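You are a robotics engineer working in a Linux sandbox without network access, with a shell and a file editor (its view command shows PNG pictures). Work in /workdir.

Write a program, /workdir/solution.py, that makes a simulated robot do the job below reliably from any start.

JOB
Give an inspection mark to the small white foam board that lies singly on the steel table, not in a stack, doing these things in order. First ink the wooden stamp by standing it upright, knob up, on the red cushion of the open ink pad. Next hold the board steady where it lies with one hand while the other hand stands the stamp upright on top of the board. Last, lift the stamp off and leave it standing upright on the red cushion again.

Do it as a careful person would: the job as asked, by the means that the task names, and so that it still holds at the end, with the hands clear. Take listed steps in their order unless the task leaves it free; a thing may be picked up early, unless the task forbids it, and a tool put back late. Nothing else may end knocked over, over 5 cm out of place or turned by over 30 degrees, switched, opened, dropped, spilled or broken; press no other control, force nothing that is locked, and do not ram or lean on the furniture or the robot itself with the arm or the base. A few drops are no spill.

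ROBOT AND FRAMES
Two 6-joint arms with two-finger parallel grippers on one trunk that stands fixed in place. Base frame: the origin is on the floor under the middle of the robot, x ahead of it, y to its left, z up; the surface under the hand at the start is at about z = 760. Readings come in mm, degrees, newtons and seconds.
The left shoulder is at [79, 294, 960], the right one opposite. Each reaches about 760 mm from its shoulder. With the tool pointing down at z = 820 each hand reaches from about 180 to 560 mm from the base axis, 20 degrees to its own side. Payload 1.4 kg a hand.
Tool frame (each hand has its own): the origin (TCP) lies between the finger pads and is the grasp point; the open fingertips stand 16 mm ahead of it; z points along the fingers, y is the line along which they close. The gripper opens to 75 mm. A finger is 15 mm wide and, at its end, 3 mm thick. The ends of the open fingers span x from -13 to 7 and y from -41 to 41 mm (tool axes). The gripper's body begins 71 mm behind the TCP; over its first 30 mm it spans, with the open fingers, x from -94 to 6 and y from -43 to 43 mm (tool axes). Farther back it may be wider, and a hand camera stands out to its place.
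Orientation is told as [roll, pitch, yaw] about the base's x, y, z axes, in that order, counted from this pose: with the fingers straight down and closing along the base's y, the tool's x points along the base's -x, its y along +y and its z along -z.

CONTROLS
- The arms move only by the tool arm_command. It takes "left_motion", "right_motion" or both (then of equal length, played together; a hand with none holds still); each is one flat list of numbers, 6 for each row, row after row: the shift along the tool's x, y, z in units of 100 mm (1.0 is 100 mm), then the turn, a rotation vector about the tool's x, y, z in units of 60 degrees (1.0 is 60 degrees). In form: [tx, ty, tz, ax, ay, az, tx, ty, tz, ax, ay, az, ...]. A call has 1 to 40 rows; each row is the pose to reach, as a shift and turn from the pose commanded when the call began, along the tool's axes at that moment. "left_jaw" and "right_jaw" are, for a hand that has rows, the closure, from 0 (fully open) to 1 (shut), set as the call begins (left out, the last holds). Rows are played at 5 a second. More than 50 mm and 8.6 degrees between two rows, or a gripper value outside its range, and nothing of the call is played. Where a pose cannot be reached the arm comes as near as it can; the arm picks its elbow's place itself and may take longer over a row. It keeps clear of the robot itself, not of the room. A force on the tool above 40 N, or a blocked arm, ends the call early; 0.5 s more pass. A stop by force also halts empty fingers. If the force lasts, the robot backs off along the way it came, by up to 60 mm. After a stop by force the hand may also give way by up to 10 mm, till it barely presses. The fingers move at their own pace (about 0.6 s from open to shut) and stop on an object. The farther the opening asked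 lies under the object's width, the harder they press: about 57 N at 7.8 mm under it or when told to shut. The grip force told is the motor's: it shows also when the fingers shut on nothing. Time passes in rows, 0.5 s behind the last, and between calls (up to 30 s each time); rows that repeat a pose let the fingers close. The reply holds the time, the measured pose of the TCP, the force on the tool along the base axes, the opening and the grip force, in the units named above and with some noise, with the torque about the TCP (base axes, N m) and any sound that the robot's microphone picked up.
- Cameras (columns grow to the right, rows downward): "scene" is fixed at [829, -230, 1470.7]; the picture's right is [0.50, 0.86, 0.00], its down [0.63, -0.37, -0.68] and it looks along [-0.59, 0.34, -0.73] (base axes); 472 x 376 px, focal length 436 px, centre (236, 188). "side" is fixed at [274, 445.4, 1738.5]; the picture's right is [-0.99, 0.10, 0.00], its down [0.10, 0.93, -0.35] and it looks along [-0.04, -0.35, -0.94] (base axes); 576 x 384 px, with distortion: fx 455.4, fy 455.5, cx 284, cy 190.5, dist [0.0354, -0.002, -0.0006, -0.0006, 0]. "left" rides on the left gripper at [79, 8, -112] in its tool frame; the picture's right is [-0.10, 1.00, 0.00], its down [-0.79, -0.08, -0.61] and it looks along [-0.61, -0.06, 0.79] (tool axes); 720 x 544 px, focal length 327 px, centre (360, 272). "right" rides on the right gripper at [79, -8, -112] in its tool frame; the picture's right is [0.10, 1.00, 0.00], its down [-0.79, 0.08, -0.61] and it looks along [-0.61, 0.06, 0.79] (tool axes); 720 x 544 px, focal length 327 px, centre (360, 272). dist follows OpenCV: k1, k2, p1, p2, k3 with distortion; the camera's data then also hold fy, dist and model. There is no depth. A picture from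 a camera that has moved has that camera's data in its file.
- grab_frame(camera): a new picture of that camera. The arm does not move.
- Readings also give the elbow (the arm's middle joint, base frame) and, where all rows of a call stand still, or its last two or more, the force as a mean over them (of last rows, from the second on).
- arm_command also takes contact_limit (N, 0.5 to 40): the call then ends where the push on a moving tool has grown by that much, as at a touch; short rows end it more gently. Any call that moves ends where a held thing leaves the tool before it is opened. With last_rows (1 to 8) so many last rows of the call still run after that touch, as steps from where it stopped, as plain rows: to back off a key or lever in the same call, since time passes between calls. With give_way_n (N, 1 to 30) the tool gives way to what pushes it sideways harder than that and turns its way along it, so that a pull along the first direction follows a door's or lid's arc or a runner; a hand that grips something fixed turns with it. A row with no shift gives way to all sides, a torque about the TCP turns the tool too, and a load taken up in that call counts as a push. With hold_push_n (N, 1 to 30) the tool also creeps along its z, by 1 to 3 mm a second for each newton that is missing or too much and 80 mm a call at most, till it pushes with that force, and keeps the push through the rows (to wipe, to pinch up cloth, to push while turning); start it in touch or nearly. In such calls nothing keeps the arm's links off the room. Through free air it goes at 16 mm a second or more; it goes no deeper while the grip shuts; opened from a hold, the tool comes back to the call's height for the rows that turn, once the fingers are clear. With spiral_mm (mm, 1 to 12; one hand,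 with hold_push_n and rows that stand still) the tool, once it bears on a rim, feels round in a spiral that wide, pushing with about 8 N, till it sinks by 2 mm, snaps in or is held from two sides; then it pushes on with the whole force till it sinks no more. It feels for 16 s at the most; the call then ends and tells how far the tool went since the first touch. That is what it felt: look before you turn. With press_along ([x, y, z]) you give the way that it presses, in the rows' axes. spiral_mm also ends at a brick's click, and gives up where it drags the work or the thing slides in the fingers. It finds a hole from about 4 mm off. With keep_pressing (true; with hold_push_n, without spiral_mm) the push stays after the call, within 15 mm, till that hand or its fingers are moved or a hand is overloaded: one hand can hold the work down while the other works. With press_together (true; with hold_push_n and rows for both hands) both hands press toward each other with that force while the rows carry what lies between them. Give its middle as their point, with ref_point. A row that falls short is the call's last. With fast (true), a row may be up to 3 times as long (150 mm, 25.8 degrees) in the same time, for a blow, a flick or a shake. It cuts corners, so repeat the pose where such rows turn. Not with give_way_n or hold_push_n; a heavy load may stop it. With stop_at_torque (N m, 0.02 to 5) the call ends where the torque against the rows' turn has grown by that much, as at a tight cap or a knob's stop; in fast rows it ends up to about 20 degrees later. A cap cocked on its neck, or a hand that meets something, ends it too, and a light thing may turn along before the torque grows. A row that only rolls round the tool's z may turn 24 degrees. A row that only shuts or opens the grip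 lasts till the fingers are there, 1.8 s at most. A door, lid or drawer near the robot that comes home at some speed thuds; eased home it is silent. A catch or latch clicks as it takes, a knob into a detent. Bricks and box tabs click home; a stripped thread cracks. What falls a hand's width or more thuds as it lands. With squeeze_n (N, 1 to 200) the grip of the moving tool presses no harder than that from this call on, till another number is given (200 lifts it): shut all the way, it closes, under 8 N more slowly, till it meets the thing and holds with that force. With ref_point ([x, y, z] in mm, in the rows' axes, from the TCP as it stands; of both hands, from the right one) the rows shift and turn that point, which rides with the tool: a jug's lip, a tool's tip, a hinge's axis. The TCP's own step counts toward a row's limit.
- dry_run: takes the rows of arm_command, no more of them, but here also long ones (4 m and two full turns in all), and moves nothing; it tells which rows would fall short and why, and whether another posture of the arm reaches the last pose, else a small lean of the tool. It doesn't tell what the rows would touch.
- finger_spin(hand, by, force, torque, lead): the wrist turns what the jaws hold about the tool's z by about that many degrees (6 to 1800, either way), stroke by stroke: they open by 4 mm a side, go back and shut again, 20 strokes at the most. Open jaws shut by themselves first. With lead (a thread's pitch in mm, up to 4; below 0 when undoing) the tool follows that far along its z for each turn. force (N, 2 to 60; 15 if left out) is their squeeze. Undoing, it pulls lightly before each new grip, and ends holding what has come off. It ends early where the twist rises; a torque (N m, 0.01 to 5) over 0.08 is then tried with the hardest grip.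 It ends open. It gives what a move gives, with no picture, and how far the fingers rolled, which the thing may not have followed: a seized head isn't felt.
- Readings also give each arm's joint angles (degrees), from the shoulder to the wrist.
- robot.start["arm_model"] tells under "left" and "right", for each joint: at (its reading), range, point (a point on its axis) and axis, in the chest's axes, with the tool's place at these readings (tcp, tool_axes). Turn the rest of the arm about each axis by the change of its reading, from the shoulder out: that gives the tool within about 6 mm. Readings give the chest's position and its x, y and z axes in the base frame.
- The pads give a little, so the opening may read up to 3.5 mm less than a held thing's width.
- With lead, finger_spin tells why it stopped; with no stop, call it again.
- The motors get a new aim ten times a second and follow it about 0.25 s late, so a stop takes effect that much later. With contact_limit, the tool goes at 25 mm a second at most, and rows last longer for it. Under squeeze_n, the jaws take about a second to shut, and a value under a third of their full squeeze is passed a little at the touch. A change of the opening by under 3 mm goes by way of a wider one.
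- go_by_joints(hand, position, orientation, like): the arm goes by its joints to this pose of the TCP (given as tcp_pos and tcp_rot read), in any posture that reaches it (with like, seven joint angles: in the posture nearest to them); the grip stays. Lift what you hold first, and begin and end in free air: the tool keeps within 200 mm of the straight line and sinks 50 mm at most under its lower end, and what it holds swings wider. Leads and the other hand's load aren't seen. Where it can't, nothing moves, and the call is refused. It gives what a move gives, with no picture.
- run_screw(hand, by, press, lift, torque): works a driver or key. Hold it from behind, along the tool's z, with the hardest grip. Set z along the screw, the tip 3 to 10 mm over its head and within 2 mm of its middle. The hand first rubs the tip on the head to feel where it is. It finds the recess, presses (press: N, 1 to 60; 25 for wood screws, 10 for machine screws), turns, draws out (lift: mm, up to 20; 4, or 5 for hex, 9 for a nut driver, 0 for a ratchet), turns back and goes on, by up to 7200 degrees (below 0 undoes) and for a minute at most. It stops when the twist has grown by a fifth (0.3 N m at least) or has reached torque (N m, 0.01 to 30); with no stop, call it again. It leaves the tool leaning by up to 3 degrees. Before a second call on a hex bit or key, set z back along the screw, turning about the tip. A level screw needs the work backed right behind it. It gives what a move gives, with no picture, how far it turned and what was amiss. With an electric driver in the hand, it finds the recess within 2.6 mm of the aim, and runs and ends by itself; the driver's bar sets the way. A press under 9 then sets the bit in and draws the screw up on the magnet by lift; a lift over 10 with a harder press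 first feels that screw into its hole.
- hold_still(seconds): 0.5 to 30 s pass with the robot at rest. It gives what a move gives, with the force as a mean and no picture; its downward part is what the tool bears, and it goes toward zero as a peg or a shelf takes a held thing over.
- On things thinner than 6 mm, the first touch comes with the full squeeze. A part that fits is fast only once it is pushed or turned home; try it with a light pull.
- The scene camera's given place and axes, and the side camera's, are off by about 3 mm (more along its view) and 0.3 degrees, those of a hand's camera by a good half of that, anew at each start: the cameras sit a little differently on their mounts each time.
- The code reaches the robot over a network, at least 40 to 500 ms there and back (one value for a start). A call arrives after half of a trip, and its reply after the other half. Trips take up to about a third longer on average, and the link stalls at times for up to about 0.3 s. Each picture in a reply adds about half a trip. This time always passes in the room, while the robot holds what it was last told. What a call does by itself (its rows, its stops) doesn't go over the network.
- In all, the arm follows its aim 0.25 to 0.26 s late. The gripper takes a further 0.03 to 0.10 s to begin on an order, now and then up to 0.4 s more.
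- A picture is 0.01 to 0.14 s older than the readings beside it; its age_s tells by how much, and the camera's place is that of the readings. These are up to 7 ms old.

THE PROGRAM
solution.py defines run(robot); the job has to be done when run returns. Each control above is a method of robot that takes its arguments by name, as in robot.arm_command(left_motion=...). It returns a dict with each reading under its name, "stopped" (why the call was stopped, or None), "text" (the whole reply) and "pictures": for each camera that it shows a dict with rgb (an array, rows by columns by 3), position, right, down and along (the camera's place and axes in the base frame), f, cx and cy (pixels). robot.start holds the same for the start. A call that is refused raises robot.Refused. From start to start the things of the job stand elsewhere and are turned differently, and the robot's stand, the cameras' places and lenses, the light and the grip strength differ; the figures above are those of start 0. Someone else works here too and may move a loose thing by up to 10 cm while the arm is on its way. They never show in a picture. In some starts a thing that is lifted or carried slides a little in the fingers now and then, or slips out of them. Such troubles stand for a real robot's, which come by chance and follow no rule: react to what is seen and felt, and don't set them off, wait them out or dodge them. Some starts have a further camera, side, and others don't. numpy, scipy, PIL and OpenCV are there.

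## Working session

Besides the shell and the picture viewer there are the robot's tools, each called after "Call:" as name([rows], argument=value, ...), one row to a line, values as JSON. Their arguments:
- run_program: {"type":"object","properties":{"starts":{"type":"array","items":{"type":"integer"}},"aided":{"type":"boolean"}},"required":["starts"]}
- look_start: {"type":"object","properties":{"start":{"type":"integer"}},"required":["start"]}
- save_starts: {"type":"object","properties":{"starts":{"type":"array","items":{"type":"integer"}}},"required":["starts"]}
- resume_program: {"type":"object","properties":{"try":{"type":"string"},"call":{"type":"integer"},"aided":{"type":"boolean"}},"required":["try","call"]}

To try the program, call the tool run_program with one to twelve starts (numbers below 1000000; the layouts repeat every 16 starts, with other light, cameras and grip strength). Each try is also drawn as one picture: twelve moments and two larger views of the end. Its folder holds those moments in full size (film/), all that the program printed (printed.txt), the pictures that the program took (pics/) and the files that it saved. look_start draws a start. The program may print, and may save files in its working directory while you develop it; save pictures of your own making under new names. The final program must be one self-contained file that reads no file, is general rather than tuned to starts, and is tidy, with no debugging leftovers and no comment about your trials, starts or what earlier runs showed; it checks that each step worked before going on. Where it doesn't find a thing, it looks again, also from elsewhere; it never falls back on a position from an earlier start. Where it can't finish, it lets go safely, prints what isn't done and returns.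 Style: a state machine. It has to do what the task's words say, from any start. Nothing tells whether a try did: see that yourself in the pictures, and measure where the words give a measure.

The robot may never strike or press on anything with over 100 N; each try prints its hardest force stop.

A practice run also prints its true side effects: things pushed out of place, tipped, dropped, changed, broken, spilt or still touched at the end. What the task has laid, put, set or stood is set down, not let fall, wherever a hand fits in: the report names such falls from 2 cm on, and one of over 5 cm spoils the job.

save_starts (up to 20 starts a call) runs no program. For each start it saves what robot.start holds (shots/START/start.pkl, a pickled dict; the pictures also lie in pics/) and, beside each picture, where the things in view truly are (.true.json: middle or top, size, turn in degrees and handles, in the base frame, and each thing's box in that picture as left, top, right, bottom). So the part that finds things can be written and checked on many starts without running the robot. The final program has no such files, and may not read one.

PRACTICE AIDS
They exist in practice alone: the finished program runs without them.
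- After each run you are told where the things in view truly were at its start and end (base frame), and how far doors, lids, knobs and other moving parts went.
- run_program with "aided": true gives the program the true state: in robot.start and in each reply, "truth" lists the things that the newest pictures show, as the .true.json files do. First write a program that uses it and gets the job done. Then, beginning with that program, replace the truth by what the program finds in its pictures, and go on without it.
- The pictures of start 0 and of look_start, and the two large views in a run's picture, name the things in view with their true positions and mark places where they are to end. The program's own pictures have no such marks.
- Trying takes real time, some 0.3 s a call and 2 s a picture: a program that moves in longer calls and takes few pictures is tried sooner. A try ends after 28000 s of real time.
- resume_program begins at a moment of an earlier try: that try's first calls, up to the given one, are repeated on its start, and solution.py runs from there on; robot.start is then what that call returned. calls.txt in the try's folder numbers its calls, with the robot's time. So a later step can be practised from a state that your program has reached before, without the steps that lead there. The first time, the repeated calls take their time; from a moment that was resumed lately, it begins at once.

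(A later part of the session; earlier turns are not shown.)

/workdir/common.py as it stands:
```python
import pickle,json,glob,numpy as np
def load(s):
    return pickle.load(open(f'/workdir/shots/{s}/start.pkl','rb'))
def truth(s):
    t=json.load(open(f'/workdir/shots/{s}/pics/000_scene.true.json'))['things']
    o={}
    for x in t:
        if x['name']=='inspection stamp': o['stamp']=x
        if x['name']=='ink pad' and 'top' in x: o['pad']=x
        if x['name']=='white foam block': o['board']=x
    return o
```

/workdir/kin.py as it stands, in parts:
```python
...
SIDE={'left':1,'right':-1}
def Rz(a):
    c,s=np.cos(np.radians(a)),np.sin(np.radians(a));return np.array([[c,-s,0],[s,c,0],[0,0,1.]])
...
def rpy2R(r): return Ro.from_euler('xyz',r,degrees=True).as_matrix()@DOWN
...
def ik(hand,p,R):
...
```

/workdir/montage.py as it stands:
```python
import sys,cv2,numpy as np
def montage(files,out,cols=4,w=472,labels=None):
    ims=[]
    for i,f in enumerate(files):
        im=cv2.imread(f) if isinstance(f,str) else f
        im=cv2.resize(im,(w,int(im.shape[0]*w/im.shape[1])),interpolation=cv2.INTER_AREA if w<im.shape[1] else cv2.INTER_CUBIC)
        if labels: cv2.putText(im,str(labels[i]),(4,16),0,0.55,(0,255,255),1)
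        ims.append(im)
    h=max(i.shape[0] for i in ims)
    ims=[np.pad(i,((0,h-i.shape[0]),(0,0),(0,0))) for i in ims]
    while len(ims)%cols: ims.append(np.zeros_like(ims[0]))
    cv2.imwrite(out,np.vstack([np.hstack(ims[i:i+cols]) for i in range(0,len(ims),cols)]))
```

```bash
cd /workdir; for s in 2 8; do sed -n '18,52p' runs/004_start$s/printed.txt | sed "s/, 'pad'.*//" | cut -c1-170; done; python3 -c "
from montage import *
import pickle
ims=[];lab=[]
for s in (2,8):
  S=pickle.load(open(f'runs/004_start{s}/shots.pkl','rb'))
  for x in S:
    if x['cam']=='right' and x['tag'] in ('0 45 50','pre','closed','lift'): ims.append(x['pic']['rgb'][...,::-1]);lab.append(f'{s} '+x['tag'])
montage(ims,'view/a.png',cols=4,w=480,labels=lab)
"
```

```text
18  right t 18.6 cmd [ 392. -122.  825.] err [3.9 0.3 3.7] rot [ 0.2 -0.7 -0.6] F [0.7, 0.1, 2.6] w 75.1 0.1 None []
19  right t 19.4 cmd [ 388.1 -122.3  821.3] err [ 4.5 -0.1  2.6] rot [-0.  -0.7 -0.5] F [3.2, 1.7, 0.9] w 75.1 0.1 None []
20  right t 20.2 cmd [ 387.5 -121.9  822.4] err [2.8 0.2 0.2] rot [-0.1 -0.4 -0.1] F [2.0, 0.5, 0.8] w 75.1 0.0 None []
  snap right pre {'stamp': ([392.0, -122.0, 798.0], 90.0, 0)
  snap scene pre {'stamp': ([392.0, -122.0, 798.0], 90.0, 0)
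23 close right t 24.9 cmd [ 387.5 -121.9  822.4] err [ 1.3  0.1 -1.1] rot [-0.1 -0.3 -0.2] F [1.1, -0.2, 0.3] w 27.9 18.2 None []
  snap right closed {'stamp': ([393.0, -124.0, 800.0], 90.0, 2)
25 lift right t 26.0 cmd [ 387.5 -121.9  857.4] err [-2.9 -2.4 -6.7] rot [-0.5  0.6 -0.2] F [-1.6, -2.9, -2.6] w 27.9 17.2 None []
  snap right lift {'stamp': ([388.0, -126.0, 829.0], 90.0, 3)
  snap scene lift {'stamp': ([388.0, -126.0, 829.0], 90.0, 3)
28 down 20 right t 27.6 cmd [ 387.5 -121.9  842.4] err [ 2.  -0.5  3.5] rot [ 0.1 -0.5 -0.3] F [0.1, 0.3, 2.3] w 27.9 17.7 None []
   mean [0.08, -0.29, 1.98] [389.5, -122.4, 845.9]
29 down 10 right t 28.9 cmd [ 387.5 -121.9  832.4] err [ 1.3 -1.8  2.7] rot [-0.1 -0.3 -0.4] F [-0.3, 0.5, 1.9] w 27.9 17.9 None []
   mean [0.47, 0.67, 1.53] [388.8, -123.7, 835.1]
30 down 5 right t 30.3 cmd [ 387.5 -121.9  827.4] err [ 1.3 -0.9  3.4] rot [-0.  -0.3 -0.3] F [-0.6, 0.5, 0.6] w 27.9 17.7 None []
   mean [-0.18, 0.34, 2.21] [388.8, -122.8, 830.8]
31 down 0 right t 31.6 cmd [ 387.5 -121.9  822.4] err [ 1.5 -1.2  3.9] rot [-0.  -0.3 -0.3] F [0.1, -0.2, 1.0] w 27.9 18.0 None []
   mean [0.02, 0.17, 1.79] [389.0, -123.1, 826.3]
32 down -5 right t 33.0 cmd [ 387.5 -121.9  817.4] err [ 0.9 -0.7  3.8] rot [-0.  -0.3 -0.2] F [-0.9, -0.4, 2.2] w 27.9 17.9 None []
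   mean [-0.35, -0.25, 2.52] [388.4, -122.6, 821.2]
33 down -10 right t 34.4 cmd [ 387.5 -121.9  812.4] err [3.7 0.3 8.2] rot [ 0.3 -0.9 -0.3] F [-1.7, 0.2, 3.6] w 27.9 17.5 None []
   mean [-1.69, -0.59, 4.65] [391.2, -121.6, 820.6]
34 down -15 right t 35.7 cmd [ 387.5 -121.9  807.4] err [ 6.1  1.8 12.5] rot [ 0.6 -1.3 -0.2] F [-2.4, -2.0, 7.0] w 27.9 17.3 None []
   mean [-2.76, -1.32, 6.52] [393.6, -120.1, 819.9]
35 down -20 right t 37.1 cmd [ 387.5 -121.9  802.4] err [ 9.1  2.2 17.1] rot [ 0.8 -1.9 -0.3] F [-3.3, -1.9, 8.5] w 27.8 17.2 None []
   mean [-3.31, -1.95, 8.97] [396.6, -119.7, 819.5]
36 down -25 right t 38.5 cmd [ 387.5 -121.9  797.4] err [14.7  3.8 21.3] rot [ 1.  -3.2 -0.5] F [-2.3, -0.9, 9.9] w 27.8 17.0 None []
   mean [-1.77, -1.61, 10.13] [402.2, -118.1, 818.7]
  snap right pressed {'stamp': ([401.0, -121.0, 800.0], 90.0, 11)
38  right t 39.7 cmd [ 387.5 -121.9  825.4] err [ 1.1 -2.5 -4.9] rot [-0.4 -0.3 -0.3] F [1.9, 0.3, -2.6] w 27.8 17.2 None []
39 open right t 41.7 cmd [ 387.5 -121.9  825.4] err [-2.6 -3.9 -5.2] rot [-0.8  0.5 -0.3] F [-0.1, 0.1, -2.2] w 74.8 0.0 None []
  snap right open {'stamp': ([381.0, -128.0, 798.0], 90.0, 0)
41  right t 43.1 cmd [ 387.5 -121.9  922.4] err [-0.5 -3.4 -8.2] rot [-0.5  0.4 -0.2] F [1.3, -0.6, -3.6] w 74.8 0.0 None []
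  snap right end {'stamp': ([381.0, -128.0, 798.0], 90.0, 0)
43  right t 45.8 cmd [ 330. -380.  980.] err [-3.3  3.4 -0.6] rot [ 0.1 -0.4 -0.1] F [-0.8, 1.5, -0.3] w 74.8 0.0 None []
18  right t 27.3 cmd [339. -83. 825.] err [2.7 0.8 3.8] rot [ 0.1 -0.6 -0.7] F [-2.0, -0.8, 2.5] w 75.1 0.0 None []
19  right t 28.5 cmd [336.3 -83.8 821.2] err [1.7 1.1 3.2] rot [ 0.3 -0.4 -0.5] F [-1.4, -1.1, 1.1] w 75.1 0.1 None []
20  right t 29.7 cmd [337.3 -84.1 821.8] err [0.4 1.1 2.2] rot [ 0.3 -0.3 -0.1] F [-1.8, -2.0, 1.5] w 75.1 0.0 None []
  snap right pre {'stamp': ([339.0, -83.0, 798.0], -145.0, 0)
  snap scene pre {'stamp': ([339.0, -83.0, 798.0], -145.0, 0)
23 close right t 37.0 cmd [337.3 -84.1 821.8] err [0.9 0.5 1.4] rot [ 0.3 -0.2 -0.1] F [-1.3, -0.9, 0.4] w 27.9 17.2 None []
  snap right closed {'stamp': ([340.0, -85.0, 799.0], -145.0, 3)
25 lift right t 39.2 cmd [337.3 -84.1 856.8] err [-2.  -2.  -5.8] rot [-0.7  0.9 -0.1] F [1.7, 2.0, -3.0] w 27.9 17.4 None []
  snap right lift {'stamp': ([336.0, -88.0, 827.0], -145.0, 4)
  snap scene lift {'stamp': ([337.0, -88.0, 827.0], -145.0, 4)
28 down 20 right t 42.4 cmd [337.3 -84.1 841.8] err [1.9 1.7 5.8] rot [ 0.3 -0.4 -0. ] F [-0.5, -0.1, 1.7] w 27.9 16.6 None []
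   mean [0.21, -0.26, 2.17] [339.2, -82.4, 847.6]
29 down 10 right t 44.1 cmd [337.3 -84.1 831.8] err [0.2 0.4 3.9] rot [-0.1  0.1 -0. ] F [-0.1, 0.0, 0.5] w 27.9 16.8 None []
   mean [-0.03, 0.07, 1.73] [337.5, -83.7, 835.7]
30 down 5 right t 46.0 cmd [337.3 -84.1 826.8] err [0.  0.7 4.2] rot [ 0.1 -0.1 -0. ] F [0.8, 0.4, 1.9] w 27.9 17.6 None []
   mean [0.42, 0.38, 1.71] [337.3, -83.4, 831.0]
31 down 0 right t 47.9 cmd [337.3 -84.1 821.8] err [0.2 0.3 3.9] rot [ 0.1 -0.1 -0.1] F [-0.1, 0.6, 1.2] w 27.9 16.9 None []
   mean [-0.18, 0.34, 1.91] [337.5, -83.8, 825.7]
32 down -5 right t 49.7 cmd [337.3 -84.1 816.8] err [0.6 0.8 6.3] rot [ 0.1 -0.2 -0. ] F [0.5, 0.1, 3.7] w 27.9 17.1 None []
   mean [-0.05, 0.42, 4.01] [337.9, -83.3, 823.1]
33 down -10 right t 51.5 cmd [337.3 -84.1 811.8] err [ 1.   1.5 10.9] rot [ 0.2 -0.3 -0. ] F [-1.3, -0.2, 5.8] w 27.9 17.3 None []
   mean [-0.91, -0.35, 7.37] [338.3, -82.6, 822.7]
34 down -15 right t 53.4 cmd [337.3 -84.1 806.8] err [ 1.1  3.3 14.7] rot [ 0.8 -0.5  0.1] F [-2.5, -1.5, 8.7] w 27.8 15.8 None []
   mean [-1.99, -1.45, 9.09] [338.4, -80.8, 821.5]
35 down -20 right t 55.2 cmd [337.3 -84.1 801.8] err [ 1.6  4.6 18.6] rot [ 1.2 -0.7  0.3] F [-4.7, -3.2, 12.6] w 27.7 16.5 None []
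   mean [-4.83, -2.59, 13.08] [338.9, -79.5, 820.4]
36 down -25 right t 57.0 cmd [337.3 -84.1 796.8] err [ 3.1  5.3 22.4] rot [ 1.3 -1.   0.3] F [-4.9, -3.2, 14.2] w 27.7 16.9 None []
   mean [-4.74, -2.72, 15.29] [340.4, -78.8, 819.2]
  snap right pressed {'stamp': ([343.0, -81.0, 798.0], -146.0, 0)
38  right t 59.2 cmd [337.3 -84.1 824.8] err [-0.2  3.  -3.9] rot [0.7 0.  0.3] F [0.2, 1.3, -2.1] w 27.7 16.4 None []
39 open right t 61.7 cmd [337.3 -84.1 824.8] err [-1.9  0.4 -3.6] rot [0.1 0.3 0.1] F [-0.3, 0.4, -1.5] w 74.4 0.0 None []
  snap right open {'stamp': ([339.0, -84.0, 798.0], -146.0, 0)
41  right t 64.2 cmd [337.3 -84.1 921.8] err [-3.7 -1.3 -5.6] rot [-0.3  0.9  0.2] F [-1.4, -1.2, -3.2] w 74.4 0.0 None []
  snap right end {'stamp': ([339.0, -84.0, 798.0], -146.0, 0)
43  right t 68.1 cmd [ 330. -380.  980.] err [-1.6  1.2  0.2] rot [ 0.3 -0.3 -0.2] F [-4.8, 1.8, -2.6] w 74.4 0.0 None []
```

View /workdir/view/a.png

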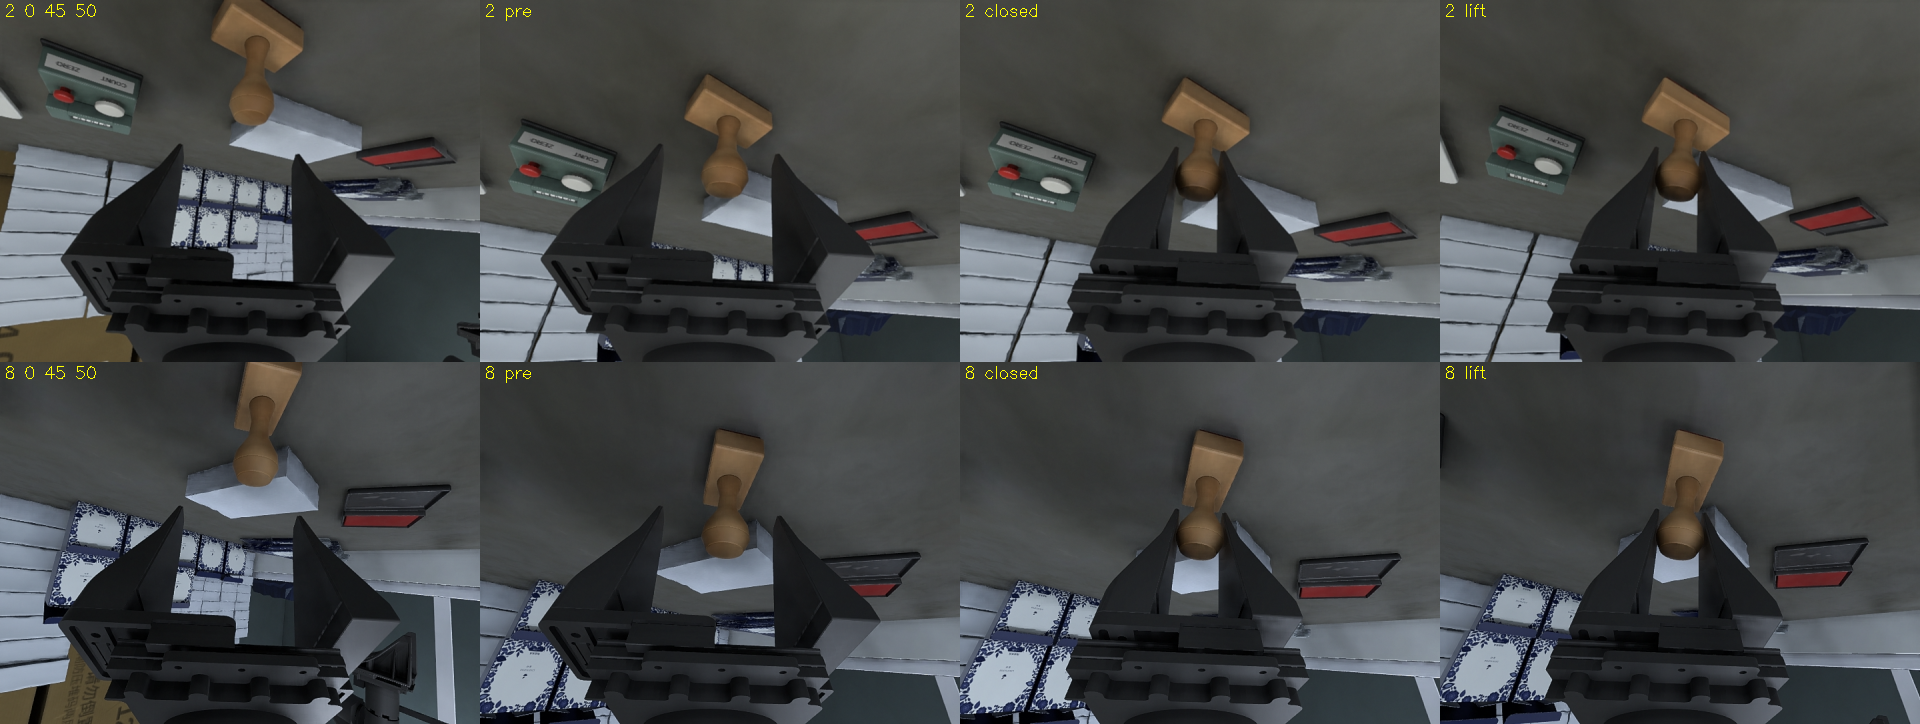

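```bash
cd /workdir; cat > an1.py <<'E'
import pickle,sys
from kin import *
np.set_printoptions(precision=2,suppress=True,linewidth=170,floatmode='fixed',sign=' ')
L=pickle.load(open(sys.argv[1],'rb'))
r=L[0][2];cmd={h:(np.array(r[h+'_tcp_pos']),rpy2R(r[h+'_tcp_rot'])) for h in SIDE}
prev={h:ik(h,*cmd[h])[0] for h in SIDE}
for i,(n,k,r) in enumerate(L):
    if n!='arm_command': continue
    for h in SIDE:
        if h+'_motion' in k:
            row=np.array(k[h+'_motion'][-6:]);p,R=cmd[h]
            cmd[h]=(p+R@row[:3]*100,R@Ro.from_rotvec(row[3:]*60,degrees=True).as_matrix())
            qc=ik(h,*cmd[h])[0];qm=ik(h,np.array(r[h+'_tcp_pos']),rpy2R(r[h+'_tcp_rot']))[0]
            print(i,h[0],'moved',qc-prev[h],'err',qm-qc);prev[h]=qc
E
python3 an1.py runs/004_start2/log.pkl
```

```text
1 l moved [-43.09  -0.84  -4.13   4.99   0.45 -43.09] err [ 0.34 -0.73  0.93 -0.32  0.07  0.54]
2 r moved [ -7.52  -9.44  15.47 -25.69   0.49 -35.62] err [ 0.31  0.86 -0.80  0.75  0.50  0.29]
4 r moved [  0.00  21.18 -16.65  15.48   0.00   0.00] err [ 0.13 -0.59  0.54 -0.35  0.30 -0.07]
6 r moved [ -1.57 -15.58  25.26 -24.91 -13.12 -39.81] err [ 0.18  0.80 -0.63  0.67  0.41  0.36]
8 r moved [ -6.78  -9.36  17.84 -22.40 -15.59  -0.93] err [ 0.41  0.30 -0.43  0.68  0.50  0.05]
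10 r moved [  8.35  -7.68  14.00 -22.18  28.70  40.74] err [-0.18  0.37 -0.13  0.16 -0.23 -0.13]
12 r moved [  6.57   9.50 -18.27  28.07  24.62  40.87] err [-0.24 -0.58  0.70 -0.50 -0.56 -0.52]
14 r moved [ -7.94  14.03 -23.37  27.21 -18.39  -2.67] err [ 0.18 -0.62  0.58 -0.25  0.27  0.15]
16 r moved [  1.37 -12.08  18.83 -23.90  -6.22 -38.20] err [-0.01  0.64 -0.40  0.27  0.36  0.35]
18 r moved [  0.00   5.57   5.58 -11.15   0.00   0.00] err [-0.12 -0.25 -0.45  0.01  0.36  0.34]
19 r moved [ 0.12  0.27  0.45 -0.01 -0.36 -0.34] err [-0.15 -0.00 -0.55 -0.05  0.46  0.13]
20 r moved [ 0.03 -0.27  0.11  0.06 -0.11  0.21] err [-0.05  0.26 -0.34 -0.21  0.28 -0.05]
23 r moved [ 0.00  0.00  0.00  0.00  0.00  0.00] err [ 0.02  0.24  0.02 -0.46  0.25  0.10]
25 r moved [ 0.00 -4.19 -3.64  7.82  0.00  0.00] err [-0.02  0.56  0.78 -0.54  0.24  0.07]
28 r moved [ 0.00  1.67  1.68 -3.36  0.00  0.00] err [-0.12 -0.45 -0.18  0.13  0.24  0.07]
29 r moved [ 0.00  1.22  1.02 -2.23  0.00  0.00] err [-0.24 -0.41 -0.11  0.32  0.23  0.05]
30 r moved [ 0.00  0.64  0.48 -1.12  0.00  0.00] err [-0.12 -0.49 -0.16  0.35  0.24  0.07]
31 r moved [ 0.00  0.66  0.46 -1.11  0.00  0.00] err [-0.18 -0.56 -0.20  0.46  0.21  0.02]
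32 r moved [ 0.00  0.68  0.43 -1.11  0.00  0.00] err [-0.07 -0.62 -0.10  0.41  0.22  0.03]
33 r moved [ 0.00  0.70  0.41 -1.11  0.00  0.00] err [-0.13 -1.06 -0.52  0.68  0.23  0.06]
34 r moved [ 0.00  0.71  0.39 -1.11  0.00  0.00] err [-0.15 -1.46 -1.01  1.07  0.12  0.04]
35 r moved [ 0.00  0.73  0.37 -1.10  0.00  0.00] err [-0.28 -2.04 -1.27  1.20  0.16 -0.07]
36 r moved [ 0.00  0.75  0.35 -1.10  0.00  0.00] err [-0.24 -2.33 -1.63  0.66  0.67 -0.04]
38 r moved [ 0.00 -3.97 -2.23  6.19  0.00  0.00] err [-0.15  0.55  0.61 -1.26  0.58 -0.05]
39 r moved [ 0.00  0.00  0.00  0.00  0.00  0.00] err [-0.11  0.43  0.61 -0.24  0.50 -0.02]
41 r moved [  0.00  -8.91 -12.80  21.71   0.00   0.00] err [-0.30  0.51  1.17 -1.07  0.22 -0.19]
43 r moved [-42.64   0.70 -14.81  38.51   0.47 -14.16] err [ 0.33 -1.22  1.53 -0.67 -0.19  0.43]
44 l moved [ 26.19  18.89 -14.04 -14.85   0.00  14.29] err [-0.37 -0.81  1.10 -0.09 -0.26 -0.37]
46 l moved [  0.00 -13.07  36.49 -43.42   0.00   0.00] err [-0.11  0.62 -0.37  0.45 -0.00 -0.19]
48 l moved [ 4.50  3.58 -6.05 10.08 20.51 40.40] err [-0.15 -0.44  0.42 -0.24 -0.29 -0.23]
50 l moved [ -8.99  -0.00   0.00   0.00 -41.03 -80.79] err [ 0.20 -0.41  0.27 -0.07  0.55  0.33]
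52 l moved [ 25.20  14.16 -33.37   6.59  20.51  40.40] err [-0.14 -0.73  1.06 -0.82 -0.40 -0.28]
54 l moved [  0.00   2.35   7.78 -10.12   0.00   0.00] err [-0.22 -0.43 -0.38  0.31 -0.55 -0.35]
```

Call:
save_starts(starts=[36,37,38,39,40,41,42,43,44,45,46,47,48,49,50,51,52,53,54,55])

```text
shots/36: start.pkl, pics/000_scene.true.json, pics/000_right.true.json, pics/000_left.true.json, pics/000_side.true.json
shots/37: start.pkl, pics/000_scene.true.json, pics/000_right.true.json, pics/000_left.true.json, pics/000_side.true.json
shots/38: start.pkl, pics/000_scene.true.json, pics/000_right.true.json, pics/000_left.true.json, pics/000_side.true.json
shots/39: start.pkl, pics/000_scene.true.json, pics/000_right.true.json, pics/000_left.true.json, pics/000_side.true.json
shots/40: start.pkl, pics/000_scene.true.json, pics/000_right.true.json, pics/000_left.true.json, pics/000_side.true.json
shots/41: start.pkl, pics/000_scene.true.json, pics/000_right.true.json, pics/000_left.true.json, pics/000_side.true.json
shots/42: start.pkl, pics/000_scene.true.json, pics/000_right.true.json, pics/000_left.true.json, pics/000_side.true.json
shots/43: start.pkl, pics/000_scene.true.json, pics/000_right.true.json, pics/000_left.true.json, pics/000_side.true.json
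shots/44: start.pkl, pics/000_scene.true.json, pics/000_right.true.json, pics/000_left.true.json, pics/000_side.true.json
shots/45: start.pkl, pics/000_scene.true.json, pics/000_right.true.json, pics/000_left.true.json, pics/000_side.true.json
shots/46: start.pkl, pics/000_scene.true.json, pics/000_right.true.json, pics/000_left.true.json, pics/000_side.true.json
shots/47: start.pkl, pics/000_scene.true.json, pics/000_right.true.json, pics/000_left.true.json, pics/000_side.true.json
shots/48: start.pkl, pics/000_scene.true.json, pics/000_right.true.json, pics/000_left.true.json, pics/000_side.true.json
shots/49: start.pkl, pics/000_scene.true.json, pics/000_right.true.json, pics/000_left.true.json, pics/000_side.true.json
shots/50: start.pkl, pics/000_scene.true.json, pics/000_right.true.json, pics/000_left.true.json, pics/000_side.true.json
shots/51: start.pkl, pics/000_scene.true.json, pics/000_right.true.json, pics/000_left.true.json, pics/000_side.true.json
shots/52: start.pkl, pics/000_scene.true.json, pics/000_right.true.json, pics/000_left.true.json, pics/000_side.true.json
shots/53: start.pkl, pics/000_scene.true.json, pics/000_right.true.json, pics/000_left.true.json, pics/000_side.true.json
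shots/54: start.pkl, pics/000_scene.true.json, pics/000_right.true.json, pics/000_left.true.json, pics/000_side.true.json
shots/55: start.pkl, pics/000_scene.true.json, pics/000_right.true.json, pics/000_left.true.json, pics/000_side.true.json
```

```bash
cd /workdir; python3 -c "
from montage import *
montage([f'shots/{s}/pics/000_scene.png' for s in range(16,56)],'view/scene.png',cols=8,w=250,labels=range(16,56))
"
```

```text
(no output)
```

View /workdir/view/scene.png

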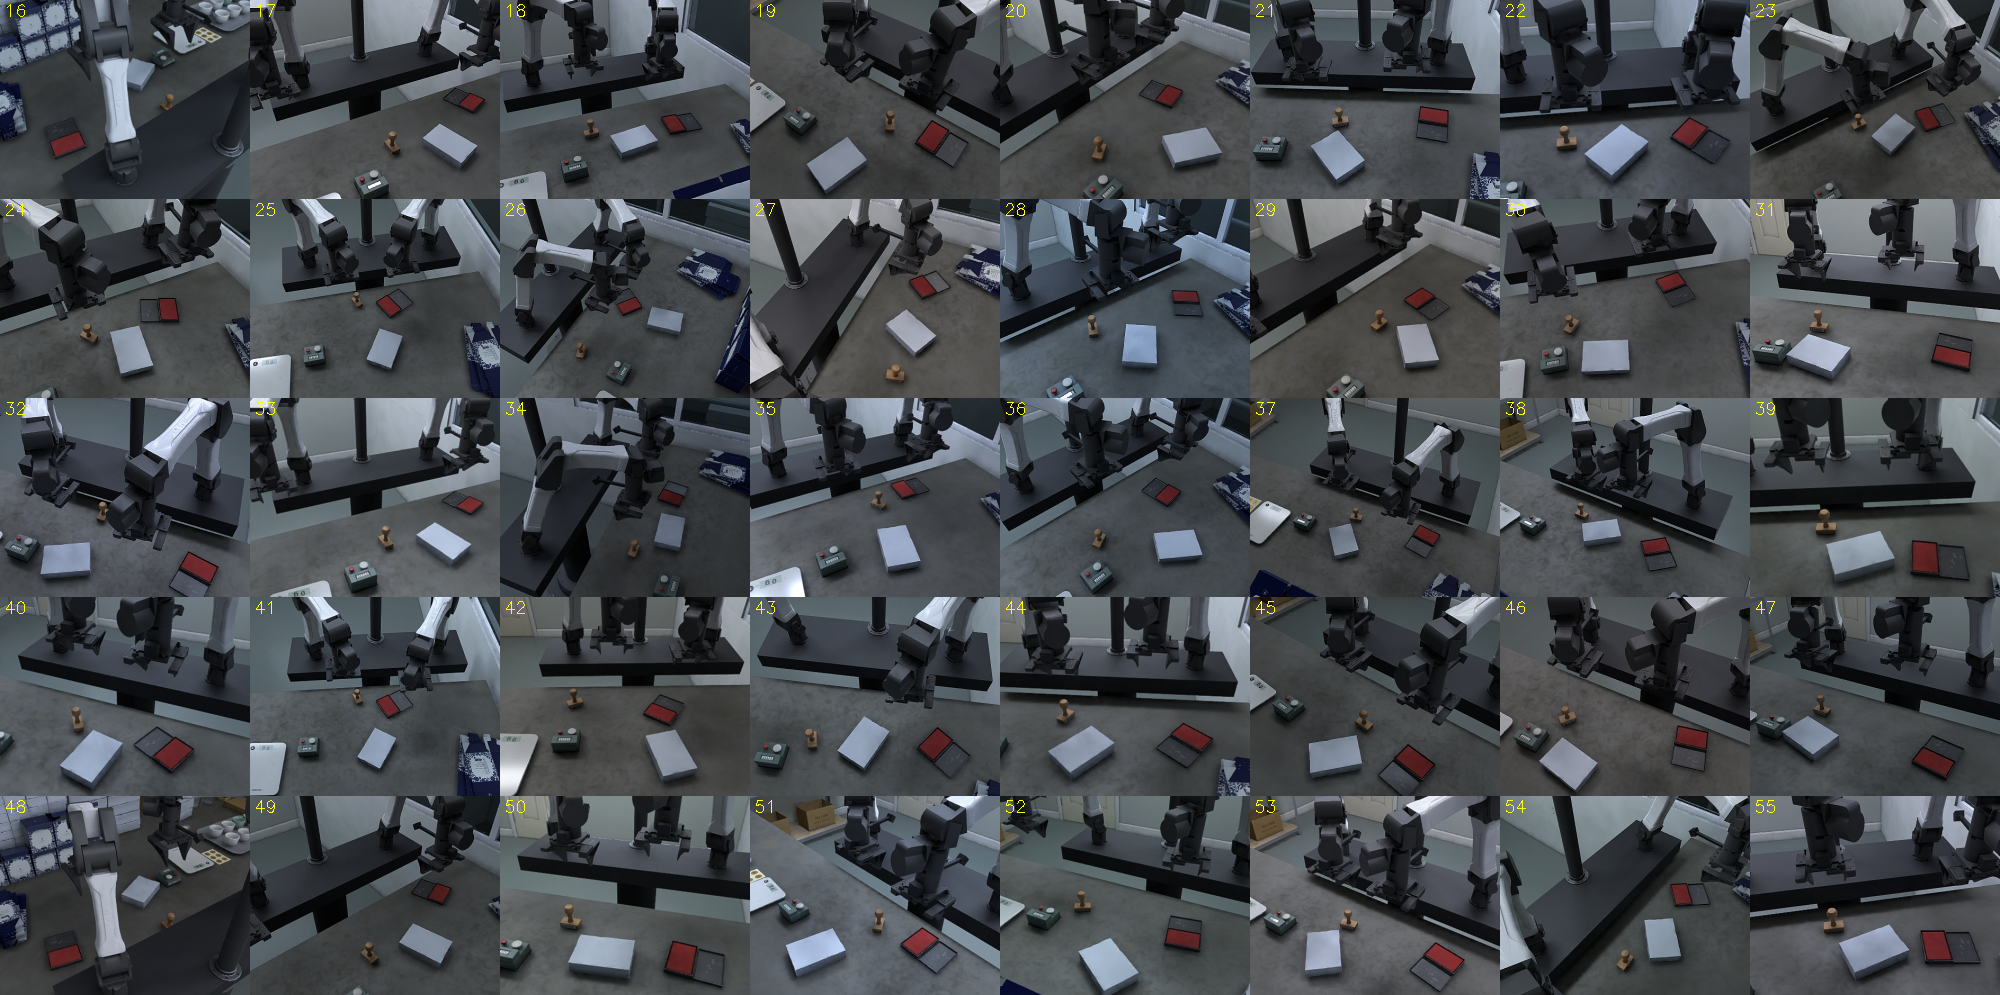

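```bash
cd /workdir; cat > an2.py <<'E'
from common import *
import cv2
np.set_printoptions(precision=2,suppress=True,linewidth=170)
def proj(p,P):
    R=np.array([p['right'],p['down'],p['along']]);X=(np.array(P,float)-p['position'])@R.T
    return X[...,:2]/X[...,2:]*p['f']+[p['cx'],p['cy']]
rows={k:[] for k in ('table','knob','red','board')}
for s in range(56):
    d=load(s);t=truth(s);p=d['pictures']['scene'];im=p['rgb'].astype(float)
    def at(P,r=1):
        u,v=proj(p,P).round().astype(int);return np.median(im[v-r:v+r+1,u-r:u+r+1].reshape(-1,3),0)
    G=np.array([[x,y,760] for x in range(250,650,20) for y in range(-300,350,20)]);uv=proj(p,G).round().astype(int)
    ok=(uv>=0).all(1)&(uv[:,0]<472)&(uv[:,1]<376);tb=np.median(im[uv[ok,1],uv[ok,0]],0)
    rows['table'].append(tb)
    for k,c in (('knob',at(t['stamp']['centre'][:2]+[822])),('red',at(t['pad']['top'])),('board',at(t['board']['centre'][:2]+[794]))):
        rows[k].append(c/tb)
for k,v in rows.items():
    v=np.array(v);f=np.c_[v.mean(1),np.log(v[:,0]/v[:,1]),np.log(v[:,1]/v[:,2])]
    print(k);print(np.percentile(f,[0,5,50,95,100],axis=0).T)
E
python3 an2.py; python3 -c "
from montage import *
import pickle
S=pickle.load(open(f'runs/004_start8/shots.pkl','rb'))
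ims=[x['pic']['rgb'][...,::-1] for x in S if x['tag'] in ('40 40 50','pad 0 30 90','board 0 35 100')]
ims=[ims[0][0:300,180:580],ims[1][0:300,160:560],ims[2][0:300,160:560]]
montage(ims,'view/a.png',cols=3,w=660)
"
```

```text
table
[[48.67 60.58 74.17 93.   99.67]
 [-0.12 -0.09 -0.03  0.03  0.04]
 [-0.11 -0.08 -0.02  0.04  0.07]]
knob
[[0.45 0.5  0.66 1.63 1.7 ]
 [0.17 0.19 0.25 0.32 0.34]
 [0.17 0.2  0.33 0.44 0.47]]
red
[[ 0.62  0.68  0.76  0.88  1.03]
 [ 0.99  1.    1.04  1.1   1.18]
 [-0.08 -0.07 -0.03  0.    0.02]]
board
[[ 1.7   1.83  2.14  2.34  2.58]
 [-0.08 -0.07 -0.05 -0.04 -0.04]
 [-0.13 -0.12 -0.1  -0.09 -0.07]]
```

View /workdir/view/a.png

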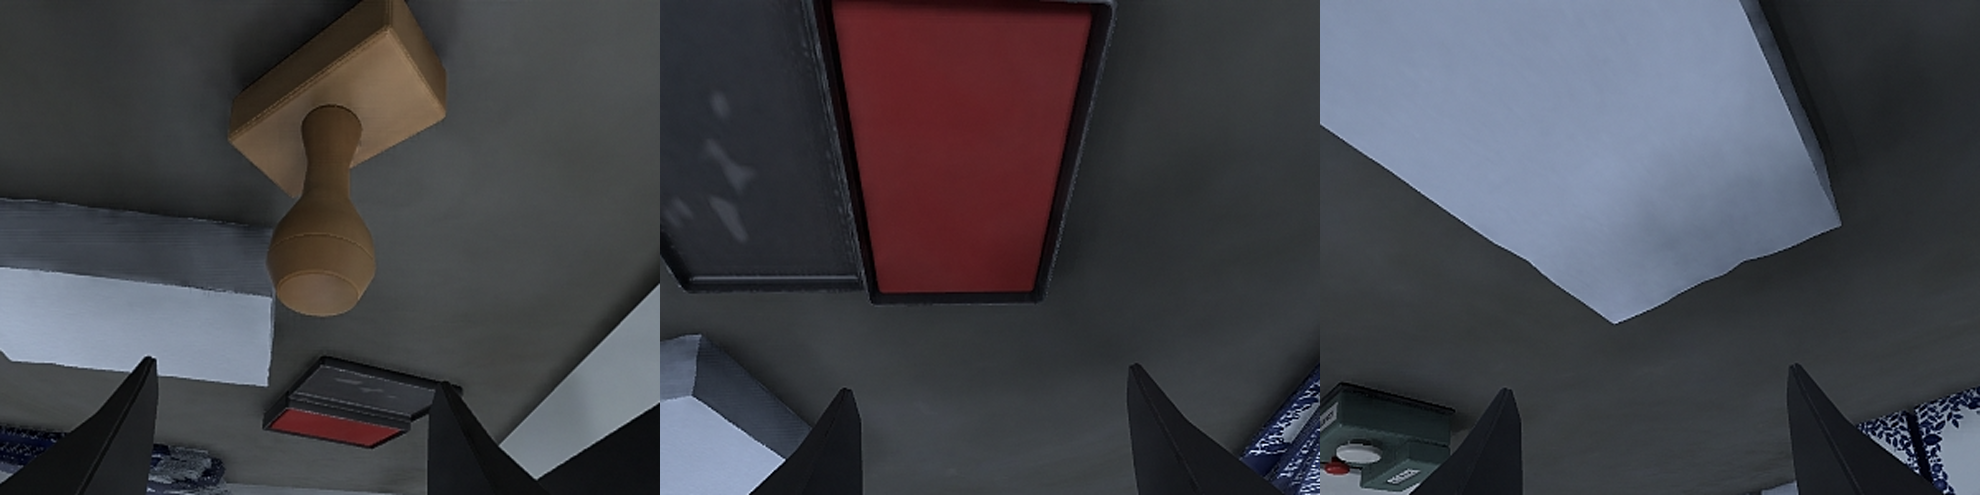

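```bash
cd /workdir; cat > per0.py <<'E'
import cv2,numpy as np
from scipy import ndimage
from kin import *
TABLE=760.
def rot(v): return Ro.from_rotvec(v,degrees=True).as_matrix()
class View:
    def __init__(s,pic,grey=None):
        s.pos=np.array(pic['position'],float);s.axes=np.array([pic['right'],pic['down'],pic['along']],float)
        s.K=np.array([[pic['f'],0,pic['cx']-.5],[0,pic.get('fy',pic['f']),pic['cy']-.5],[0,0,1.]]);s.dist=np.array(pic.get('dist',np.zeros(5)),float)
        s.rgb=pic['rgb'];im=cv2.GaussianBlur(pic['rgb'].astype(np.float32),(0,0),0.7);s.h,s.w=im.shape[:2]
        if grey is None:
            G=np.array([[x,y,TABLE] for x in range(220,650,15) for y in range(-400,400,15)]);uv=s.project(G).round().astype(int)
            ok=(uv>=0).all(1)&(uv[:,0]<s.w)&(uv[:,1]<(s.h if s.w<700 else 220));grey=np.median(im[uv[ok,1],uv[ok,0]],0)
        s.grey=grey;r,g,b=cv2.split(im/grey.astype(np.float32))
        rg,gb=np.log((r+.05)/(g+.05)),np.log((g+.05)/(b+.05))
        s.mask={'stamp':(rg>.1)&(rg<.62)&(gb>.1)&(rg+gb>.3),'pad':(rg>.55)&(gb<.25)&(r>.35),'board':(g>1.45)&(rg+gb<-.04)&(rg+gb>-.35)}
        s.signal={'stamp':r-b-(r-g-1.6*(g-b)).clip(0)*1.0,'pad':r-g-1.2*(g-b).clip(0),'board':b*.5}
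    def project(s,P):
        X=(P-s.pos)@s.axes.T;u=X[...,:2]/np.maximum(X[...,2:],1)
        if s.dist.any():
            k1,k2,p1,p2,k3=s.dist;x,y=u[...,0],u[...,1];q=x*x+y*y;g=1+q*(k1+q*(k2+q*k3))
            u=np.stack([x*g+2*p1*x*y+p2*(q+2*x*x),y*g+p1*(q+2*y*y)+2*p2*x*y],-1)
        return u*s.K[[0,1],[0,1]]+s.K[:2,2]
def box(a,b,z0,z1): return np.array([[x*a/2,y*b/2,z] for x in(-1,1) for y in(-1,1) for z in(z0,z1)],float)
def lathe(prof,n=28):
    a=np.arange(n)*2*np.pi/n
    return np.array([[r*np.cos(t),r*np.sin(t),z] for z,r in prof for t in a])
def stamp_parts(v):
    a,b,z0,z1,r0,r1,r2,r3,r4,r5,r6,z2,z3,z4,z5=v
    return [np.vstack([box(a,b-2,z0+1,z1-1),box(a-2,b,z0+1,z1-1),box(a-2,b-2,z0,z1)]),lathe([(z1,r0),(z2,r1)]),lathe([(z2,r1),(z3,r2)]),lathe([(z3,r2),(z4,r3),(z5,r4),(71,r5),(77,r6)])]
def outline(view,parts,R,t,step):
    """samples as (part,i,j,frac), with outward normals"""
    uv=[view.project(p@R.T+t).astype(np.float32) for p in parts];hulls=[cv2.convexHull(u,returnPoints=False)[:,0] for u in uv]
    S=[];N=[]
    for k,(u,h) in enumerate(zip(uv,hulls)):
        a,b=u[h],u[np.roll(h,-1)];L=np.linalg.norm(b-a,axis=1)+1e-9;cum=np.r_[0,np.cumsum(L)]
        d=np.arange(step/2,cum[-1],step);e=np.searchsorted(cum,d)-1;fr=(d-cum[e])/L[e]
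        n=(b-a)[e][:,::-1]*[1,-1]/L[e,None];q=a[e]+(b-a)[e]*fr[:,None]
        for i in range(len(e)):
            o=tuple(map(float,q[i]+n[i]*1.5))
            if all(cv2.pointPolygonTest(uv[m][hulls[m]],o,False)<0 for m in range(len(parts)) if m!=k):
                S.append((k,h[e[i]],np.roll(h,-1)[e[i]],fr[i]));N.append(n[i])
    return S,np.array(N)
def pts(parts,S): return np.array([parts[k][i]*(1-f)+parts[k][j]*f for k,i,j,f in S])
def edges(view,kind,uv,n,reach):
    d=np.arange(-reach-3,reach+3.01,.5);g=uv[:,None]+n[:,None]*d[:,None]
    m=g.astype(np.float32);sig=cv2.remap(view.signal[kind],m,None,cv2.INTER_LINEAR,borderMode=cv2.BORDER_REPLICATE)
    ins=cv2.remap(view.mask[kind].astype(np.float32),m,None,cv2.INTER_LINEAR,borderMode=cv2.BORDER_REPLICATE)
    drop=sig[:,4:-8]-sig[:,8:-4];sc=drop*ins[:,:-12]*(1-ins[:,12:]*(.9 if kind!='board' else .3))*np.exp(-.5*(d[6:-6]/(reach+1))**2)
    i=sc.argmax(1).clip(1,sc.shape[1]-2);r=np.arange(len(i));a,b,c=drop[r,i-1],drop[r,i],drop[r,i+1]
    off=d[6:-6][i]+.5*np.clip((a-c)/np.minimum(2*(a-2*b+c),-1e-6),-1,1)
    ok=(sc[r,i]>.03)&(uv>3).all(1)&(uv<[view.w-4,view.h-4]).all(1)
    return uv+n*off[:,None],ok
def refine(view,kind,parts,place,x0,sigma,x=None,reaches=(12,8,5,3,2,2)):
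    x=np.array(x0 if x is None else x,float)
    for reach in reaches:
        S,n=outline(view,parts,*place(x),3);P=pts(parts,S)
        def pr(x):
            R,t=place(x);return view.project(P@R.T+t)
        tgt,ok=edges(view,kind,pr(x),n,reach)
        for it in range(3):
            u=pr(x);e=((tgt-u)*n).sum(1);J=np.array([((pr(x+.01*v)-u)*n).sum(1)/.01 for v in np.eye(len(x))]).T
            w=ok/(1+(e/(.3*reach))**2)/2.;H=J.T@(J*w[:,None])+np.diag(1/sigma**2)
            x=x+np.linalg.solve(H,J.T@(w*e)+(x0-x)/sigma**2)
    e=((tgt-pr(x))*n).sum(1)
    return x,dict(S=S,n=n,tgt=tgt,ok=ok,e=e,uv=pr(x),sd=np.sqrt(np.diag(np.linalg.inv(H))))
def silhouette(view,parts,R,t):
    m=np.zeros((view.h,view.w),np.uint8)
    for p in parts: cv2.fillConvexPoly(m,cv2.convexHull((view.project(p@R.T+t)*8).clip(-1e5,1e5).astype(np.int32)),1,shift=3)
    return m
def handplace(tcp,pos,yaw):
    def place(x):
        D=rot(x[3:6]).T
        return D@Rz(yaw),tcp+D@(pos-tcp-x[:3])
    return place
def coarse(view,kind,parts,place,x):
    m=view.mask[kind].astype(np.float32);x=x.copy()
    for it in range(2):
        s=silhouette(view,parts,*place(x)).astype(np.float32)
        c=cv2.matchTemplate(np.pad(m-.3,48)[::2,::2],s[::2,::2],cv2.TM_CCORR);sh=(np.array(cv2.minMaxLoc(c)[3])*2-48)
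        P=np.vstack(parts).mean(0)
        def pr(x):
            R,t=place(x);return view.project(R@P+t)
        J=np.array([(pr(x+.01*v)-pr(x))/.01 for v in np.eye(6)]).T*np.array([4,4,4,3,3,3.])
        x+=np.linalg.pinv(J)@sh*np.array([4,4,4,3,3,3.])
    return x
E
cat > an3.py <<'E'
from per0 import *
from common import *
from montage import montage
from scipy.optimize import least_squares
np.set_printoptions(precision=1,suppress=True,linewidth=170,floatmode='fixed',sign=' ')
v=np.array([58,32,4,22,10,7,8,13,15,14,10,34,44,55,63.])
obs=[]
for s in (2,8):
    d=load(s);grey=View(d['pictures']['right']).grey
    for x in pickle.load(open(f'runs/004_start{s}/shots.pkl','rb')):
        if x['cam']=='right' and x['truth']['stamp']['tilt']==0 and x['tag'] not in('end','pressed'):
            t=x['truth']['stamp'];obs.append([View(x['pic'],grey),handplace(np.array(x['read']['right_tcp_pos']),np.array(t['centre'][:2]+[760.]),t['yaw']),np.zeros(6),f"{s} {x['tag']}"])
sig=np.array([10,10,10,5,5,5.])
for o in obs: o[2]=coarse(o[0],'stamp',stamp_parts(v),o[1],o[2])
for it in range(4):
    I=[]
    for o in obs:
        o[2],info=refine(o[0],'stamp',stamp_parts(v),o[1],np.zeros(6),sig,o[2],reaches=(12,8,5,3,3) if it==0 else (3,3));I.append(info)
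    v0=np.array([58,32,4,22,10,7,8,13,15,14,10,34,44,55,63.])
    def res(z):
        parts=stamp_parts(z[:15]);r=[(z[:15]-v0)/np.array([.1,.1]+[2]*13)]
        for k,(o,i) in enumerate(zip(obs,I)):
            x=z[15+6*k:21+6*k];R,t=o[1](x);r+=[((i['tgt']-o[0].project(pts(parts,i['S'])@R.T+t))*i['n']).sum(1)*i['ok'],x/sig]
        return np.concatenate(r)
    z=least_squares(res,np.r_[v,np.concatenate([o[2] for o in obs])],loss='cauchy',max_nfev=5).x;v=z[:15];print(v)
ims=[]
for o,i in zip(obs,I):
    print(o[3].ljust(14),o[2],'sd',i['sd'],round(i['ok'].mean(),2),np.median(abs(i['e'][i['ok']])).round(2))
    c=i['uv'].mean(0).astype(int).clip(110,430);im=cv2.resize(o[0].rgb[c[1]-110:c[1]+110,c[0]-110:c[0]+110,::-1],None,fx=2,fy=2)
    for u,k in zip(i['uv'],i['ok']): cv2.circle(im,tuple(((u-c+110.25)*2).astype(int)),1,(0,255,0) if k else (0,0,255),-1)
    ims.append(im)
montage(ims[1:9],'view/a.png',cols=4,w=440)
E
time python3 an3.py
```

```text
[ 58.3  31.8   4.1  22.0  10.0   6.4   5.8  12.2  15.2  14.0  10.1  34.1  44.8  55.6  63.3]
[ 58.4  31.8   4.7  22.5  10.1   6.3   6.2  13.1  15.1  14.3  11.1  35.0  45.6  58.2  64.8]
[ 58.5  31.9   4.5  22.2  10.0   6.2   6.9  14.0  15.1  14.2  11.2  35.2  46.6  60.5  65.9]
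[ 58.1  31.7   4.8  22.3  10.5   6.2   7.0  14.1  15.0  14.1  11.1  35.7  47.4  61.1  67.8]
2 hi           [-1.5 -1.2  5.1 -2.8 -0.2 -1.0] sd [ 1.6  1.0  1.2  0.3  0.4  0.5] 0.99 0.18
2 0 0 60       [ 1.6 -0.6  4.6 -3.0 -0.4 -0.3] sd [ 1.1  0.7  1.2  0.3  0.4  0.5] 1.0 0.13
2 40 20 50     [-0.3 -3.7  2.8 -2.8  0.2 -0.6] sd [ 0.5  1.0  0.7  0.5  0.2  0.4] 1.0 0.17
2 40 40 50     [-1.1 -2.9 -0.6 -2.5  0.6 -1.0] sd [ 0.3  0.7  0.3  0.3  0.2  0.3] 0.91 0.16
2 0 45 50      [-0.6 -3.5  0.3 -1.9  0.2 -1.8] sd [ 0.7  0.4  0.2  0.2  0.3  0.4] 0.87 0.16
2 -40 35 50    [ 1.0 -3.4  3.5 -2.4 -0.4 -1.3] sd [ 0.7  0.3  0.3  0.2  0.3  0.3] 1.0 0.2
2 -40 10 50    [ 1.1 -1.3  3.4 -2.9 -0.3 -0.6] sd [ 0.9  0.4  0.7  0.2  0.4  0.4] 0.99 0.16
2 0 25 50      [-0.5 -3.6  2.0 -2.4  0.0 -1.1] sd [ 0.7  0.5  0.5  0.2  0.3  0.4] 0.99 0.11
2 pre          [ 0.4 -4.3  1.9 -2.6 -0.0 -1.3] sd [ 0.4  0.2  0.2  0.2  0.3  0.3] 1.0 0.21
2 open         [ 0.3 -4.9  1.4 -2.6 -0.1 -1.3] sd [ 0.3  0.2  0.2  0.2  0.3  0.3] 0.99 0.19
8 hi           [ 3.7 -0.9  1.1 -2.6  0.3  3.3] sd [ 1.8  2.1  1.9  0.6  0.5  0.5] 1.0 0.16
8 0 0 60       [ 4.2 -2.0  2.3 -1.2  0.6  3.6] sd [ 1.0  1.5  1.8  0.6  0.4  0.5] 1.0 0.21
8 40 20 50     [ 3.0 -1.5  1.5 -1.5 -0.4  3.3] sd [ 0.3  0.8  0.6  0.4  0.2  0.4] 0.99 0.14
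8 40 40 50     [ 2.7 -1.5  0.5 -1.5 -1.2  2.5] sd [ 0.2  0.7  0.3  0.3  0.2  0.4] 0.93 0.15
8 0 45 50      [ 2.5 -4.4  0.1 -2.9 -1.1  2.2] sd [ 0.6  0.6  0.3  0.3  0.3  0.3] 0.78 0.27
8 -40 35 50    [ 2.1 -6.8  2.7 -1.5  0.9  6.8] sd [ 0.8  0.3  0.4  0.2  0.4  0.4] 0.86 0.43
8 -40 10 50    [ 0.6 -4.6  3.8 -0.9  0.3  5.1] sd [ 1.2  0.4  1.0  0.2  0.5  0.5] 0.99 0.37
8 0 25 50      [ 3.4 -4.5  1.2 -2.3 -0.3  2.7] sd [ 0.8  0.8  0.6  0.4  0.4  0.3] 1.0 0.16
8 pre          [ 2.9 -4.2  0.8 -2.1 -0.7  2.7] sd [ 0.3  0.3  0.2  0.3  0.3  0.3] 1.0 0.18
8 open         [ 2.0 -3.4  0.2 -2.1 -0.6  2.8] sd [ 0.3  0.3  0.2  0.3  0.3  0.3] 1.0 0.19
real	0m54.505s
user	0m54.590s
sys	0m0.672s
```

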